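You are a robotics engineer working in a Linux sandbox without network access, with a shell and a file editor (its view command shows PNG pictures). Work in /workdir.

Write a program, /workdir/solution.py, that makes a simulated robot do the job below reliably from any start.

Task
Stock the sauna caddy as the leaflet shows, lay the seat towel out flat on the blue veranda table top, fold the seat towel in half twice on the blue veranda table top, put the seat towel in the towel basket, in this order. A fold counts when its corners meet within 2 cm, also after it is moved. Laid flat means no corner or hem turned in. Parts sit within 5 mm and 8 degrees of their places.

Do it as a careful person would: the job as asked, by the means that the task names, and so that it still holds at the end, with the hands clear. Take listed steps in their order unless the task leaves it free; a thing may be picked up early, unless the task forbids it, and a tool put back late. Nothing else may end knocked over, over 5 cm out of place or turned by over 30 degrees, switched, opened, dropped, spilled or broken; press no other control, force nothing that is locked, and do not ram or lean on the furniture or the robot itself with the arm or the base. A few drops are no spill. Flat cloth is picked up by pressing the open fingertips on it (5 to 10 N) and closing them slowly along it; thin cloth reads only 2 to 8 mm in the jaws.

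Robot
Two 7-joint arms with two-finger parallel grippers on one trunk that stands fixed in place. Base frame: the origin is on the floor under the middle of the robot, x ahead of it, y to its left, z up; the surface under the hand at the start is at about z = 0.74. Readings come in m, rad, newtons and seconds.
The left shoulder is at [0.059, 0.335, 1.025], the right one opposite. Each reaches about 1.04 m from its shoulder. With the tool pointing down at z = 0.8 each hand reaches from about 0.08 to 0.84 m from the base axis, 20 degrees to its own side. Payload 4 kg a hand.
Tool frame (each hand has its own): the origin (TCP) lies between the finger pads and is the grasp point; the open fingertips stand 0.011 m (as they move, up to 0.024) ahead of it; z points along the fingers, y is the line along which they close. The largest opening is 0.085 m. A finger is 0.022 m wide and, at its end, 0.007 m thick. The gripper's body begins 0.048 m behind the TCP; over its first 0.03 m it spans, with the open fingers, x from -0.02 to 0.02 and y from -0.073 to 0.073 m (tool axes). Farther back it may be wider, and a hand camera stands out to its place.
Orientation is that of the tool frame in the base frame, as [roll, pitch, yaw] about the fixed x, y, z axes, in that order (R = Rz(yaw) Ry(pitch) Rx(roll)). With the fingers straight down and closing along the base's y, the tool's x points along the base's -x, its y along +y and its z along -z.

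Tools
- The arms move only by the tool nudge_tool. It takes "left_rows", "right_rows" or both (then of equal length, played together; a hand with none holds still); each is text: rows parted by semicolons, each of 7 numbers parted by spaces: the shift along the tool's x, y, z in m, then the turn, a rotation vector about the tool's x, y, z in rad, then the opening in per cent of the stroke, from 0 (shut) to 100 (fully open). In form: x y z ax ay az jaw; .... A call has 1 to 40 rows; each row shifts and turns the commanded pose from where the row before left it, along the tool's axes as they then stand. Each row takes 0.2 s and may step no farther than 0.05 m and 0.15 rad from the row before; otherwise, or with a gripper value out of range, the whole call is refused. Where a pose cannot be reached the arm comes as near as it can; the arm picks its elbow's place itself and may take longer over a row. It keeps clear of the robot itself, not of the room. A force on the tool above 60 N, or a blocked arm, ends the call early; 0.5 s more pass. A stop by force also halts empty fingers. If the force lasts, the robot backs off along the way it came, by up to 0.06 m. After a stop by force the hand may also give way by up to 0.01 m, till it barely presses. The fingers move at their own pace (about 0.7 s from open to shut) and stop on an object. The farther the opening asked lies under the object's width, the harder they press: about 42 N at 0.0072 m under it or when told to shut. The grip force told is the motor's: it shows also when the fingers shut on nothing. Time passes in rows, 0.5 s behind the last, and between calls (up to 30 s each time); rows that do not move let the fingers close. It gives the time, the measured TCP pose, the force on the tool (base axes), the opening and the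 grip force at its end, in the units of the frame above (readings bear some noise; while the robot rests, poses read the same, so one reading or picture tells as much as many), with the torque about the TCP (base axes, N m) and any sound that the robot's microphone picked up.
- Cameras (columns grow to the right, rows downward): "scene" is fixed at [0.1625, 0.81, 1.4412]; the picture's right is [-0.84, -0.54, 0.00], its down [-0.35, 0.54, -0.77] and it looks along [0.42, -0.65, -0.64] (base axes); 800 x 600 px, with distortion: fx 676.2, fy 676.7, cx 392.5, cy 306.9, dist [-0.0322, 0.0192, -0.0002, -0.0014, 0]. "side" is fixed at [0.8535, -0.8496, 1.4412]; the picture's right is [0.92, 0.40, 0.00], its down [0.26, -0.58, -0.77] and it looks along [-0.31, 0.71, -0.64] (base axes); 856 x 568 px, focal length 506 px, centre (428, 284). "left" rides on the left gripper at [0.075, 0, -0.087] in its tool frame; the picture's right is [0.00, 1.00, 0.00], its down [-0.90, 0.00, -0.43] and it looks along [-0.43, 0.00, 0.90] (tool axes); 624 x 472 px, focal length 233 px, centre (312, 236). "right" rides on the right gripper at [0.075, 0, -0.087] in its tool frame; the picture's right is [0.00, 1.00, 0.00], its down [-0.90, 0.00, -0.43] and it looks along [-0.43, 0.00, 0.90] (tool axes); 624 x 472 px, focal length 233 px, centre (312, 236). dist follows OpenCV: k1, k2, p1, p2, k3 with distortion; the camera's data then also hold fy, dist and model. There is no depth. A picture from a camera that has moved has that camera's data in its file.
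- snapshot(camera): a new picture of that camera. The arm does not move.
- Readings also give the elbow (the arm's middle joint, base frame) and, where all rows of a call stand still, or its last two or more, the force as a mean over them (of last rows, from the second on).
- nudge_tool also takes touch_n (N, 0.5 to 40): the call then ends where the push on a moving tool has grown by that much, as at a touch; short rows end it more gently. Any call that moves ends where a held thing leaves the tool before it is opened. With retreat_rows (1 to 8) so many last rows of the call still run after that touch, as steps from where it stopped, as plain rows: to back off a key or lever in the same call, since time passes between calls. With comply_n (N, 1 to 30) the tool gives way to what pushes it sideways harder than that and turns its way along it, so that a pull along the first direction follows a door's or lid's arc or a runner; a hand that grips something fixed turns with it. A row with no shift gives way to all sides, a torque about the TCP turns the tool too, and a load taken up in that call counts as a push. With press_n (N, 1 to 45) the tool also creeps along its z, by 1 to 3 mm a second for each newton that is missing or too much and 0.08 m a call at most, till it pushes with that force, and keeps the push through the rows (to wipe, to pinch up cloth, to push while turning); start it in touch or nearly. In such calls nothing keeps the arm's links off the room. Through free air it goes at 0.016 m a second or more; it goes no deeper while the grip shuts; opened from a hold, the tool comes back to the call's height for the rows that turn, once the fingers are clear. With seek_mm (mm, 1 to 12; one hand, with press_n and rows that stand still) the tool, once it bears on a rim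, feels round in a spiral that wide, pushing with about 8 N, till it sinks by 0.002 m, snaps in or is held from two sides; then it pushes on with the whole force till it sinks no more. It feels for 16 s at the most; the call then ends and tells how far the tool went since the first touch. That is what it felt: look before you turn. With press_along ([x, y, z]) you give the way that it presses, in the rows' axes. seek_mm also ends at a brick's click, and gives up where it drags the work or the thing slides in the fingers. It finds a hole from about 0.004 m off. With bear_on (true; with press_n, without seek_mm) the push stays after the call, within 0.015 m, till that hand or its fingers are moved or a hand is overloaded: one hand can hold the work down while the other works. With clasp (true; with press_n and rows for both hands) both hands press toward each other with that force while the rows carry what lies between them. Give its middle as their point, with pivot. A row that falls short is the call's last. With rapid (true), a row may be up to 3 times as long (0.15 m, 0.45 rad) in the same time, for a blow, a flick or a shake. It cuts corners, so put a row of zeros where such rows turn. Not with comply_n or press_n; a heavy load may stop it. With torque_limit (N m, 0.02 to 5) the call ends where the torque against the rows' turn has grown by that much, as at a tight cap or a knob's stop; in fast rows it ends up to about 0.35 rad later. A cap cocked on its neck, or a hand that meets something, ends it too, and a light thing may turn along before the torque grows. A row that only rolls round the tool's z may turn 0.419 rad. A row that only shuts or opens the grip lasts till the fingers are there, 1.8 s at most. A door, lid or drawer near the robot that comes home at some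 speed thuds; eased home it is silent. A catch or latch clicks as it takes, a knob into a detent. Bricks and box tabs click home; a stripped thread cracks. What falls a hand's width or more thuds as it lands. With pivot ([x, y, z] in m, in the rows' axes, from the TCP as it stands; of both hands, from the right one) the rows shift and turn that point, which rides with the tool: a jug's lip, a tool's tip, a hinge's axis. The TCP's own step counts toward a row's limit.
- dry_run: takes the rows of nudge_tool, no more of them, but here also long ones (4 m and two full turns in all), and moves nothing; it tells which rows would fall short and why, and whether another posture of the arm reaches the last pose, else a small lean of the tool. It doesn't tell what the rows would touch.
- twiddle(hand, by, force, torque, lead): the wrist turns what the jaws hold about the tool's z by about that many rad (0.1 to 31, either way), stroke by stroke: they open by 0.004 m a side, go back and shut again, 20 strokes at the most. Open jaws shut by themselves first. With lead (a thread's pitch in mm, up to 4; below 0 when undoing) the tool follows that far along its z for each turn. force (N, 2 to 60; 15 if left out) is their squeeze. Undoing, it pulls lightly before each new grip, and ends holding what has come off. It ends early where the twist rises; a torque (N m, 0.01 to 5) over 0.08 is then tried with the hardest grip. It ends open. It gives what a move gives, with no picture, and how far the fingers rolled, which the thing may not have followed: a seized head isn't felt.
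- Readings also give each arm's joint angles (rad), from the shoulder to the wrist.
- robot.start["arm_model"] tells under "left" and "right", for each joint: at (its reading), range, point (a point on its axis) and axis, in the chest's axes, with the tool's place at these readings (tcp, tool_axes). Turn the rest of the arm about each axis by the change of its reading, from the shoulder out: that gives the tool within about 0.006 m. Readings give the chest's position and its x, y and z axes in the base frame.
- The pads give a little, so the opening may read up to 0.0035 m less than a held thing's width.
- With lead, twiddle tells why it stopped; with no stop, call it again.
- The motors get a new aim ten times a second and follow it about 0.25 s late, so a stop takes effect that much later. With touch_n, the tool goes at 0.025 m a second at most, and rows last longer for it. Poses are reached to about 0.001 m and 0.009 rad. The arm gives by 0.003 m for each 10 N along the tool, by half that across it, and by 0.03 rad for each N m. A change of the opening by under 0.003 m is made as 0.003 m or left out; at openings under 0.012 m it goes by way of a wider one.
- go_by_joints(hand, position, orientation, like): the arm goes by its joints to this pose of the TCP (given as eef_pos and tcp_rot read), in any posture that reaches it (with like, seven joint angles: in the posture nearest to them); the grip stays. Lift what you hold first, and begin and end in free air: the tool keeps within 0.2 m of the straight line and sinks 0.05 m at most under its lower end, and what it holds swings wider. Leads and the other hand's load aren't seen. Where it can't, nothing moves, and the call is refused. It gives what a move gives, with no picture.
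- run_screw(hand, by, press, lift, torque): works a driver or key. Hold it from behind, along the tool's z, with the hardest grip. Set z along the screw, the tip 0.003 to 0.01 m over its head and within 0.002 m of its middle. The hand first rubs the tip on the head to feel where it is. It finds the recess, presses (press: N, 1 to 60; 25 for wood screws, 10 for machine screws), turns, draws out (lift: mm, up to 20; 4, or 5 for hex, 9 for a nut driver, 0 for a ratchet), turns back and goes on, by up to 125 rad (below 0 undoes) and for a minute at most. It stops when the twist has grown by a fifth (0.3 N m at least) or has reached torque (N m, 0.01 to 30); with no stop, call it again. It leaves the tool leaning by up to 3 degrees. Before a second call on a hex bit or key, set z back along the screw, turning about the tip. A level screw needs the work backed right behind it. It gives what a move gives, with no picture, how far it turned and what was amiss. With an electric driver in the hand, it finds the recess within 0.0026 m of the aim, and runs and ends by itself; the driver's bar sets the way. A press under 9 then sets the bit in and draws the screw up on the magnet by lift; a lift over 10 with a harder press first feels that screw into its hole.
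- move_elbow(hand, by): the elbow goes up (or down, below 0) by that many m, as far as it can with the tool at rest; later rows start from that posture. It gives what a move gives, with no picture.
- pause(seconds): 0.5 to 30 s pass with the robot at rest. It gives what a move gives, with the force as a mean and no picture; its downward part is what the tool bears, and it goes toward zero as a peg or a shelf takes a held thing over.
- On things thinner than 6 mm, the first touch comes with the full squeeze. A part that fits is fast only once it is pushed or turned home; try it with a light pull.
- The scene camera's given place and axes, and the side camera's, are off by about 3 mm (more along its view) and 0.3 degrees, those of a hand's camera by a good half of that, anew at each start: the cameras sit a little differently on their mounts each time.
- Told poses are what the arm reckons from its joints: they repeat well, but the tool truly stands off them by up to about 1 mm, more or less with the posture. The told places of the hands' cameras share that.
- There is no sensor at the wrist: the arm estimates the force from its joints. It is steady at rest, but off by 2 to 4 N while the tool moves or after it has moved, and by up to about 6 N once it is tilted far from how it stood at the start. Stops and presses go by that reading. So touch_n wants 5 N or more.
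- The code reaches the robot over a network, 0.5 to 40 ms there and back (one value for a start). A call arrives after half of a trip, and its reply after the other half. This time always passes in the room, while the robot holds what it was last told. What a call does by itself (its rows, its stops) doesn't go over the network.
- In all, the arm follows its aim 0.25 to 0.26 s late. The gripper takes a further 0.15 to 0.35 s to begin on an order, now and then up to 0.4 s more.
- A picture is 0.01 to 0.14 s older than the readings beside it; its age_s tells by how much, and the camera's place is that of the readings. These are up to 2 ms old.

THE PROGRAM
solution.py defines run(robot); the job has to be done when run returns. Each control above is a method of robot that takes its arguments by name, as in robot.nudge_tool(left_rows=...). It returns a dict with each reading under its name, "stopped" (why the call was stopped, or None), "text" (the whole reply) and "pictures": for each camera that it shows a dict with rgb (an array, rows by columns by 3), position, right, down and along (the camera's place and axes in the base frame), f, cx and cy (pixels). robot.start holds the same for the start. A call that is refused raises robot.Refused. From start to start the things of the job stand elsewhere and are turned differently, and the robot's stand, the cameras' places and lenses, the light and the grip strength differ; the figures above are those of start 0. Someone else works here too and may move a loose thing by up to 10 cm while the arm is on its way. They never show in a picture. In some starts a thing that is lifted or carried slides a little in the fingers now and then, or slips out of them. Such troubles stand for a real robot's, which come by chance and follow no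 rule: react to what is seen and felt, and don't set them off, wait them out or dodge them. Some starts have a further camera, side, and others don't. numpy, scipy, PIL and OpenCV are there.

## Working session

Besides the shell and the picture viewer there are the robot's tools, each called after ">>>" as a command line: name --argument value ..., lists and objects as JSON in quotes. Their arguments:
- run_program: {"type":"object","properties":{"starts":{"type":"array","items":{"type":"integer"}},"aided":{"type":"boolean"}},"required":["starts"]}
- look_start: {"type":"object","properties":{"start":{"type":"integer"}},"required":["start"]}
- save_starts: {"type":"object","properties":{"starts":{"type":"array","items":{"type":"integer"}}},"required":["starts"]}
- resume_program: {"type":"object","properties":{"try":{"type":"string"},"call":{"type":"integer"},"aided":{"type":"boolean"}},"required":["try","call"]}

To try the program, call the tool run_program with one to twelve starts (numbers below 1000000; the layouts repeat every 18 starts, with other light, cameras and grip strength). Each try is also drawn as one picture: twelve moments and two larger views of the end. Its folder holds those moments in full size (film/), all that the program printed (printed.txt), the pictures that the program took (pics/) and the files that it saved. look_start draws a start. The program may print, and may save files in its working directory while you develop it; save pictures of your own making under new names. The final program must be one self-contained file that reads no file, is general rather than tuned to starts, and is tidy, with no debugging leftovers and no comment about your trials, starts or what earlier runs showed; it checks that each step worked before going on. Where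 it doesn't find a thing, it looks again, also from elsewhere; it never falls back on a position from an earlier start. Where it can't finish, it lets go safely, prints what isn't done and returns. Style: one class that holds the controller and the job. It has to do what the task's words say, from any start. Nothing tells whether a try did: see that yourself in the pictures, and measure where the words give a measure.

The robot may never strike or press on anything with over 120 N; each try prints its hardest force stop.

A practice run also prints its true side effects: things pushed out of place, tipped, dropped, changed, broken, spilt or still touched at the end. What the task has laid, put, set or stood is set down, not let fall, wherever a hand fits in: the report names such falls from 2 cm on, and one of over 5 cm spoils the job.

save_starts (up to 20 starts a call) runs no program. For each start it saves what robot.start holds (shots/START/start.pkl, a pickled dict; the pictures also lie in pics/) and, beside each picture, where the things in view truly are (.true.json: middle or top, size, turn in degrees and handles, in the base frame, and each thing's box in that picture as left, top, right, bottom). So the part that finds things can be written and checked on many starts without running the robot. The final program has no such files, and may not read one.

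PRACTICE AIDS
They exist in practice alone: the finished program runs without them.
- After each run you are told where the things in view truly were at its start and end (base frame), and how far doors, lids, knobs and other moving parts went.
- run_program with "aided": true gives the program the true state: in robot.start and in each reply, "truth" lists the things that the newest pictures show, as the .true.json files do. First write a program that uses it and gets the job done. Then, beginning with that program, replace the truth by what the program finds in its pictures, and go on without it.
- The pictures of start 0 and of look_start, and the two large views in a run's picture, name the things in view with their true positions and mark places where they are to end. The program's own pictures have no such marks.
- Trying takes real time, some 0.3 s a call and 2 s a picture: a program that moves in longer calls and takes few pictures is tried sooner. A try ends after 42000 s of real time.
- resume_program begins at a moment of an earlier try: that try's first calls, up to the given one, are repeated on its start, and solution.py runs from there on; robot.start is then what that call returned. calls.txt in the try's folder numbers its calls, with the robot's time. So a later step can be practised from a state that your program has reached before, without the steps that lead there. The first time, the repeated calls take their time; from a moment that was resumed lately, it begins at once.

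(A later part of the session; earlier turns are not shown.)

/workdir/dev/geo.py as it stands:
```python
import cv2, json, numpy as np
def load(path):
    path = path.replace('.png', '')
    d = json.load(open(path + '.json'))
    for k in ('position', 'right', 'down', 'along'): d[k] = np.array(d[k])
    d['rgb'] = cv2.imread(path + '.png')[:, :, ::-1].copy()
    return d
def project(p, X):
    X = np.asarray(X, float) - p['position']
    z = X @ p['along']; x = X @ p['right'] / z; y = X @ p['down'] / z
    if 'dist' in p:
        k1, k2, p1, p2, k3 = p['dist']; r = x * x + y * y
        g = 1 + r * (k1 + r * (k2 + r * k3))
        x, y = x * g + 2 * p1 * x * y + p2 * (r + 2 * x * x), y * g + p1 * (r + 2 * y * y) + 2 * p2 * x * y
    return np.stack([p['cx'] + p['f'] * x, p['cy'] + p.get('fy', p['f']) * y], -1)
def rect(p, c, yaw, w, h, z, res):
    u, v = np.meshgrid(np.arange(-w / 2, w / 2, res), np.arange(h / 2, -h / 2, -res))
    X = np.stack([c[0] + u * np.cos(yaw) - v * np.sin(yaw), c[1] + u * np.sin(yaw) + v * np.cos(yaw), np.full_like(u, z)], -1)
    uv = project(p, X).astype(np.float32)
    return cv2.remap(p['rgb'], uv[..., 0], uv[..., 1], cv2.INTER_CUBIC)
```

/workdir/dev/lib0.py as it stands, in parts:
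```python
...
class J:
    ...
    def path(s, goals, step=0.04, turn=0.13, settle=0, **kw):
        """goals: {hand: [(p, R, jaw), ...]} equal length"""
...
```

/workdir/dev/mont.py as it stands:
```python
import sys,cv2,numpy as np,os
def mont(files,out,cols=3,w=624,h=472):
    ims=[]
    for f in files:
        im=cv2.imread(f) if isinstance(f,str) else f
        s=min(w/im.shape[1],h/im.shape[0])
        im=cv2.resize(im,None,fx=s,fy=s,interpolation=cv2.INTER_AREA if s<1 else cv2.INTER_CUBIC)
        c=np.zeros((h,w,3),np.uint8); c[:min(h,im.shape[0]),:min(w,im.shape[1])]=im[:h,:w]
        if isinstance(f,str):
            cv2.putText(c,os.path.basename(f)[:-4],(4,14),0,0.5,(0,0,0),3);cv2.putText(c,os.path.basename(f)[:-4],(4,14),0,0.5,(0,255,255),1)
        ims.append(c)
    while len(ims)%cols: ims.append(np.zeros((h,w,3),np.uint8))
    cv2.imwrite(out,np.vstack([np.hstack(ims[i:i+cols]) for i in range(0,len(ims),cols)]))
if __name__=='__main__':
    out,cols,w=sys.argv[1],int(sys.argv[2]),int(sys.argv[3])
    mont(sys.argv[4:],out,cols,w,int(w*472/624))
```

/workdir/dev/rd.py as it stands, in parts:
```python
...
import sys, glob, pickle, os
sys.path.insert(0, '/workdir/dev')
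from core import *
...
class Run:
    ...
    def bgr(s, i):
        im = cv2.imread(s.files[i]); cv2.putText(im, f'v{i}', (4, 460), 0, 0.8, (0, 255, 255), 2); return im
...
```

View /workdir/v/a.png

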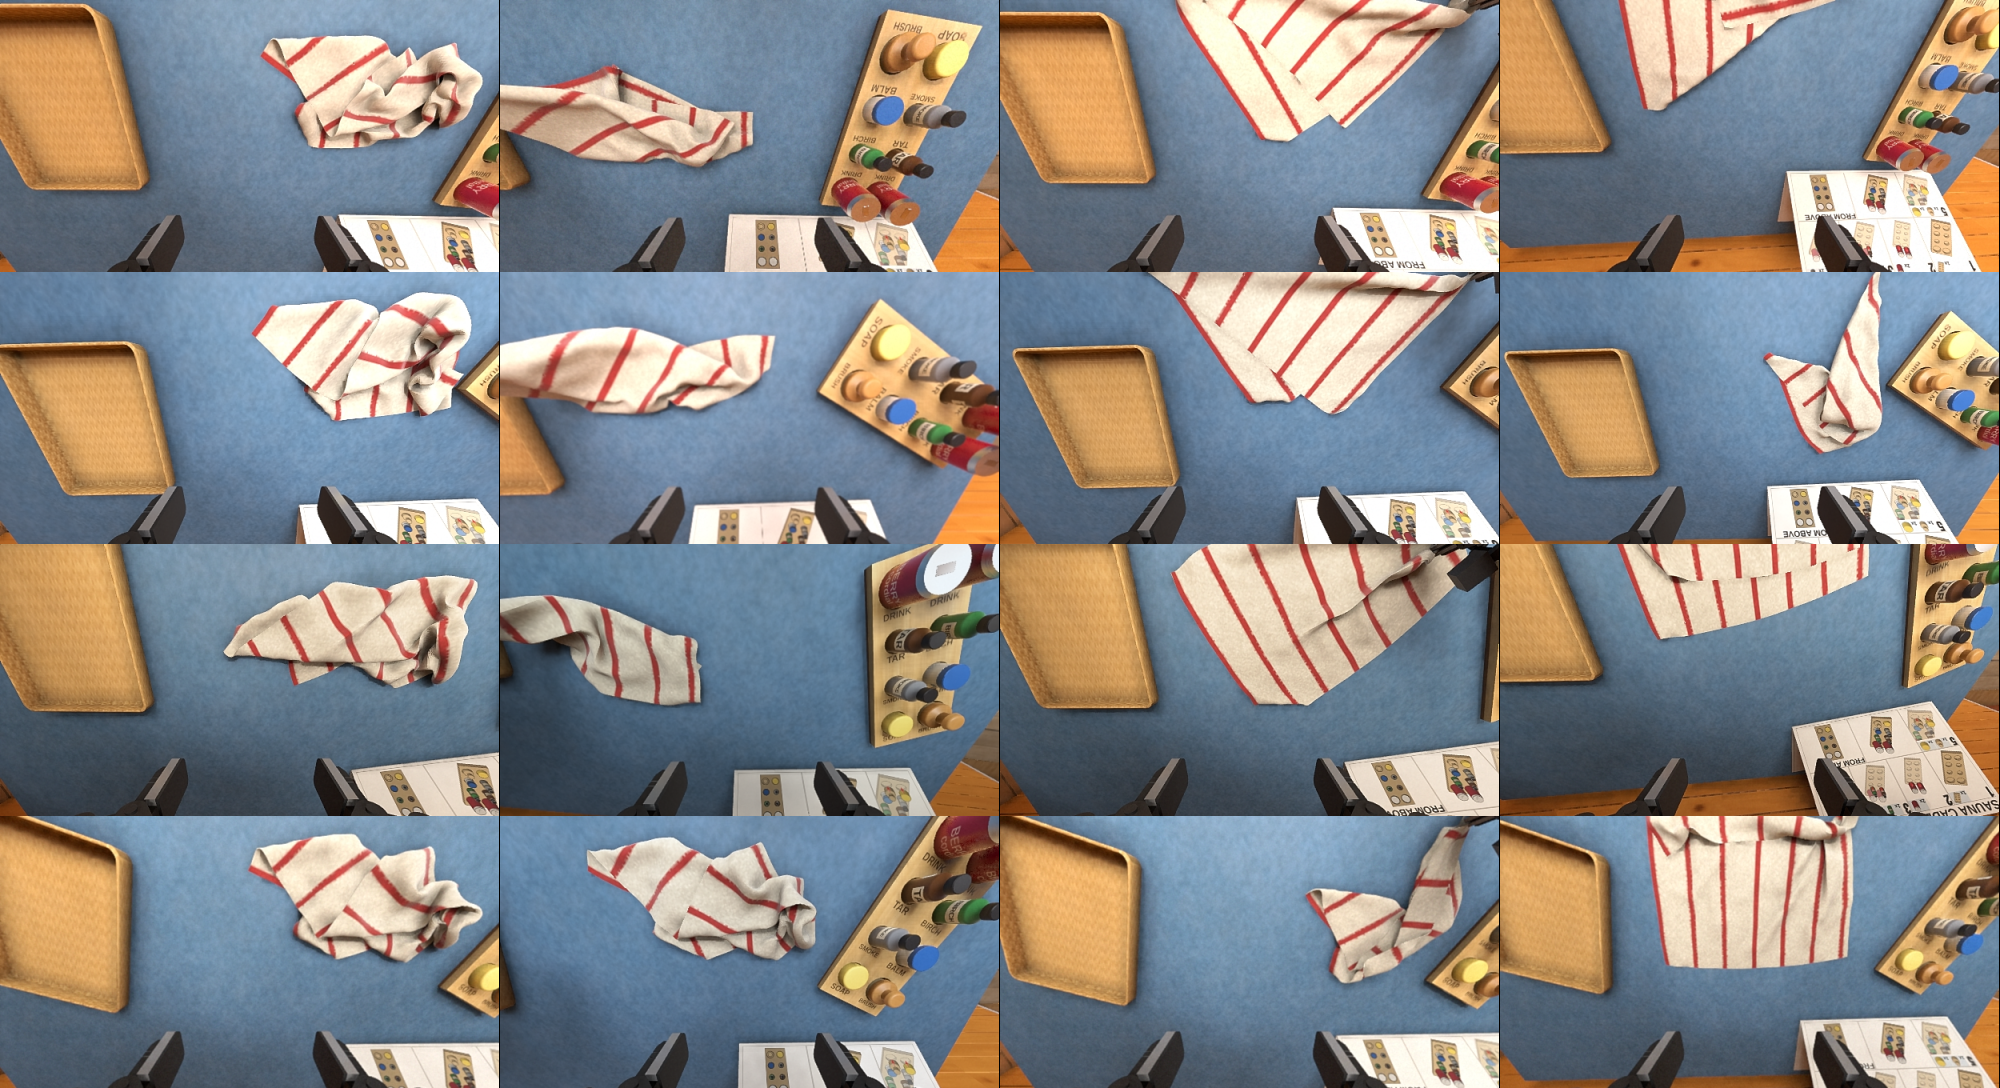

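```bash
cd /workdir; python3 - <<'E'
import sys; sys.path.insert(0,'/workdir/dev')
from rd import *
ims=[]
for s in (0,4,1,3):
    r=Run(f'009_start{s}')
    idx=[i for i,m in enumerate(r.meta) if m['by']=='pinch']
    print(s, idx)
    for i in idx:
        im=r.bgr(i)[120:330,172:452].copy(); cv2.putText(im,f's{s} v{i}',(4,20),0,0.6,(0,255,255),2); ims.append(im)
    im=r.bgr(len(r.meta)-2)[60:330,132:492].copy(); ims.append(im)
mont(ims,'/workdir/v/a.png',5,380,285)
E
for s in 0 4 1 3 7 8; do grep -E "VAR|touch|shut .*\[" runs/009_start$s/log.txt | cut -d']' -f2- | cut -c1-100 | tr '\n' ' ' | sed 's/  */ /g'; echo; done
```

```text
0 [41, 44, 47, 50]
4 [46, 49, 52, 55]
1 [41, 44, 47, 50]
3 [49, 52, 55, 58]
 VAR 0 (0.04, 0.02, 0) 5 touch left [ 0.582 -0.006 0.76 0.271 0. -0. 0.04 ] tip z 0.7431 shut 0.0025 [-2.1, 0.4, 8.4] touch right [ 0.505 -0.062 0.76 -0. 0. 0. 0.04 ] tip z 0.7426 shut 0.0015 [-0.3, 1.0, 6.2] touch left [ 0.639 0.139 0.76 2.57 -0. -0. 0.04 ] tip z 0.7419 shut 0.0025 [-2.0, 0.9, 6.7] touch right [ 0.629 -0.066 0.76 -2.06 -0. 0. 0.04 ] tip z 0.741 shut 0.0025 [-2.3, -0.2, 4.5] 
 VAR 4 (0.04, 0.02, 0) 8 touch left [ 0.482 0.043 0.76 0.286 0. -0. 0.04 ] tip z 0.743 shut 0.0039 [0.2, -1.2, 7.3] touch right [ 0.401 -0.033 0.76 0.148 0. 0. 0.04 ] tip z 0.7426 shut 0.0 [-0.2, -1.9, 7.2] touch left [ 0.509 0.305 0.76 2.504 -0. -0. 0.04 ] tip z 0.7437 shut 0.0039 [0.6, -1.1, 6.1] touch right [ 0.592 0.162 0.76 -1.863 -0.069 0.04 0.04 ] tip z 0.7453 shut 0.0024 [0.0, 2.1, 4.9] 
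 VAR 1 (0.04, 0.03, 1.57) 8 touch left [ 0.532 -0.056 0.76 0.261 0. -0. 0.04 ] tip z 0.7429 shut 0.0026 [2.6, -1.5, 5.2] touch right [ 0.457 -0.123 0.76 -1.527 -0. 0. 0.04 ] tip z 0.7421 shut 0.0026 [-1.7, -1.3, 5.9] touch left [ 0.488 0.11 0.76 2.166 -0. -0. 0.04 ] tip z 0.7418 shut 0.0026 [-0.8, -2.6, 7.6] touch right [ 0.546 -0.143 0.76 -0.381 0. 0. 0.04 ] tip z 0.7428 shut 0.0 [-0.7, 1.2, 6.8] 
 VAR 3 (0.035, 0.03, 0) 5 touch left [ 0.483 0.144 0.76 0.277 0. -0. 0.04 ] tip z 0.7429 shut 0.0085 [2.2, -0.7, 7.7] touch right [ 0.488 0.007 0.76 -2.772 -0. -0. 0.035] tip z 0.7424 shut 0.002 [0.3, -0.4, 5.2] touch left [ 0.584 0.159 0.76 2.505 -0. -0. 0.035] tip z 0.7426 shut 0.0031 [0.4, 0.3, 4.8] touch right [ 0.582 0.052 0.76 -1.967 -0. 0. 0.035] tip z 0.7422 shut 0.0027 [0.7, 0.2, 4.7] 
 VAR 7 (0.035, 0.03, 0) 8 touch left [ 0.436 0.048 0.76 0.592 0. -0. 0.04 ] tip z 0.7416 shut 0.0056 [-0.1, -0.5, 8.1] touch right [ 0.526 0.017 0.76 -0.062 0. 0. 0.035] tip z 0.7441 shut 0.007 [0.0, 0.5, 6.9] touch left [ 0.47 0.134 0.76 0.34 0. -0. 0.035] tip z 0.7422 shut 0.0033 [-0.4, -0.9, 7.6] touch right [ 0.557 -0.08 0.76 -1.921 -0. 0. 0.035] tip z 0.7413 shut 0.0 [-0.5, 0.2, 4.8] 
 VAR 8 (0.04, 0.02, 0) 2 touch left [ 0.483 -0.007 0.76 0.265 0. -0. 0.04 ] tip z 0.7417 shut 0.0095 [1.8, 1.9, 6.7] touch right [ 0.454 -0.049 0.76 -0.18 0. 0. 0.04 ] tip z 0.7406 shut 0.0003 [1.0, -1.6, 6.3] touch left [ 0.537 0.255 0.76 3.051 -0. 0. 0.04 ] tip z 0.7456 shut 0.0008 [0.1, -0.9, 6.9] touch right [ 0.548 0.034 0.76 -1.74 -0. 0. 0.04 ] tip z 0.7415 shut 0.0025 [2.0, 0.1, 3.9] 
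```

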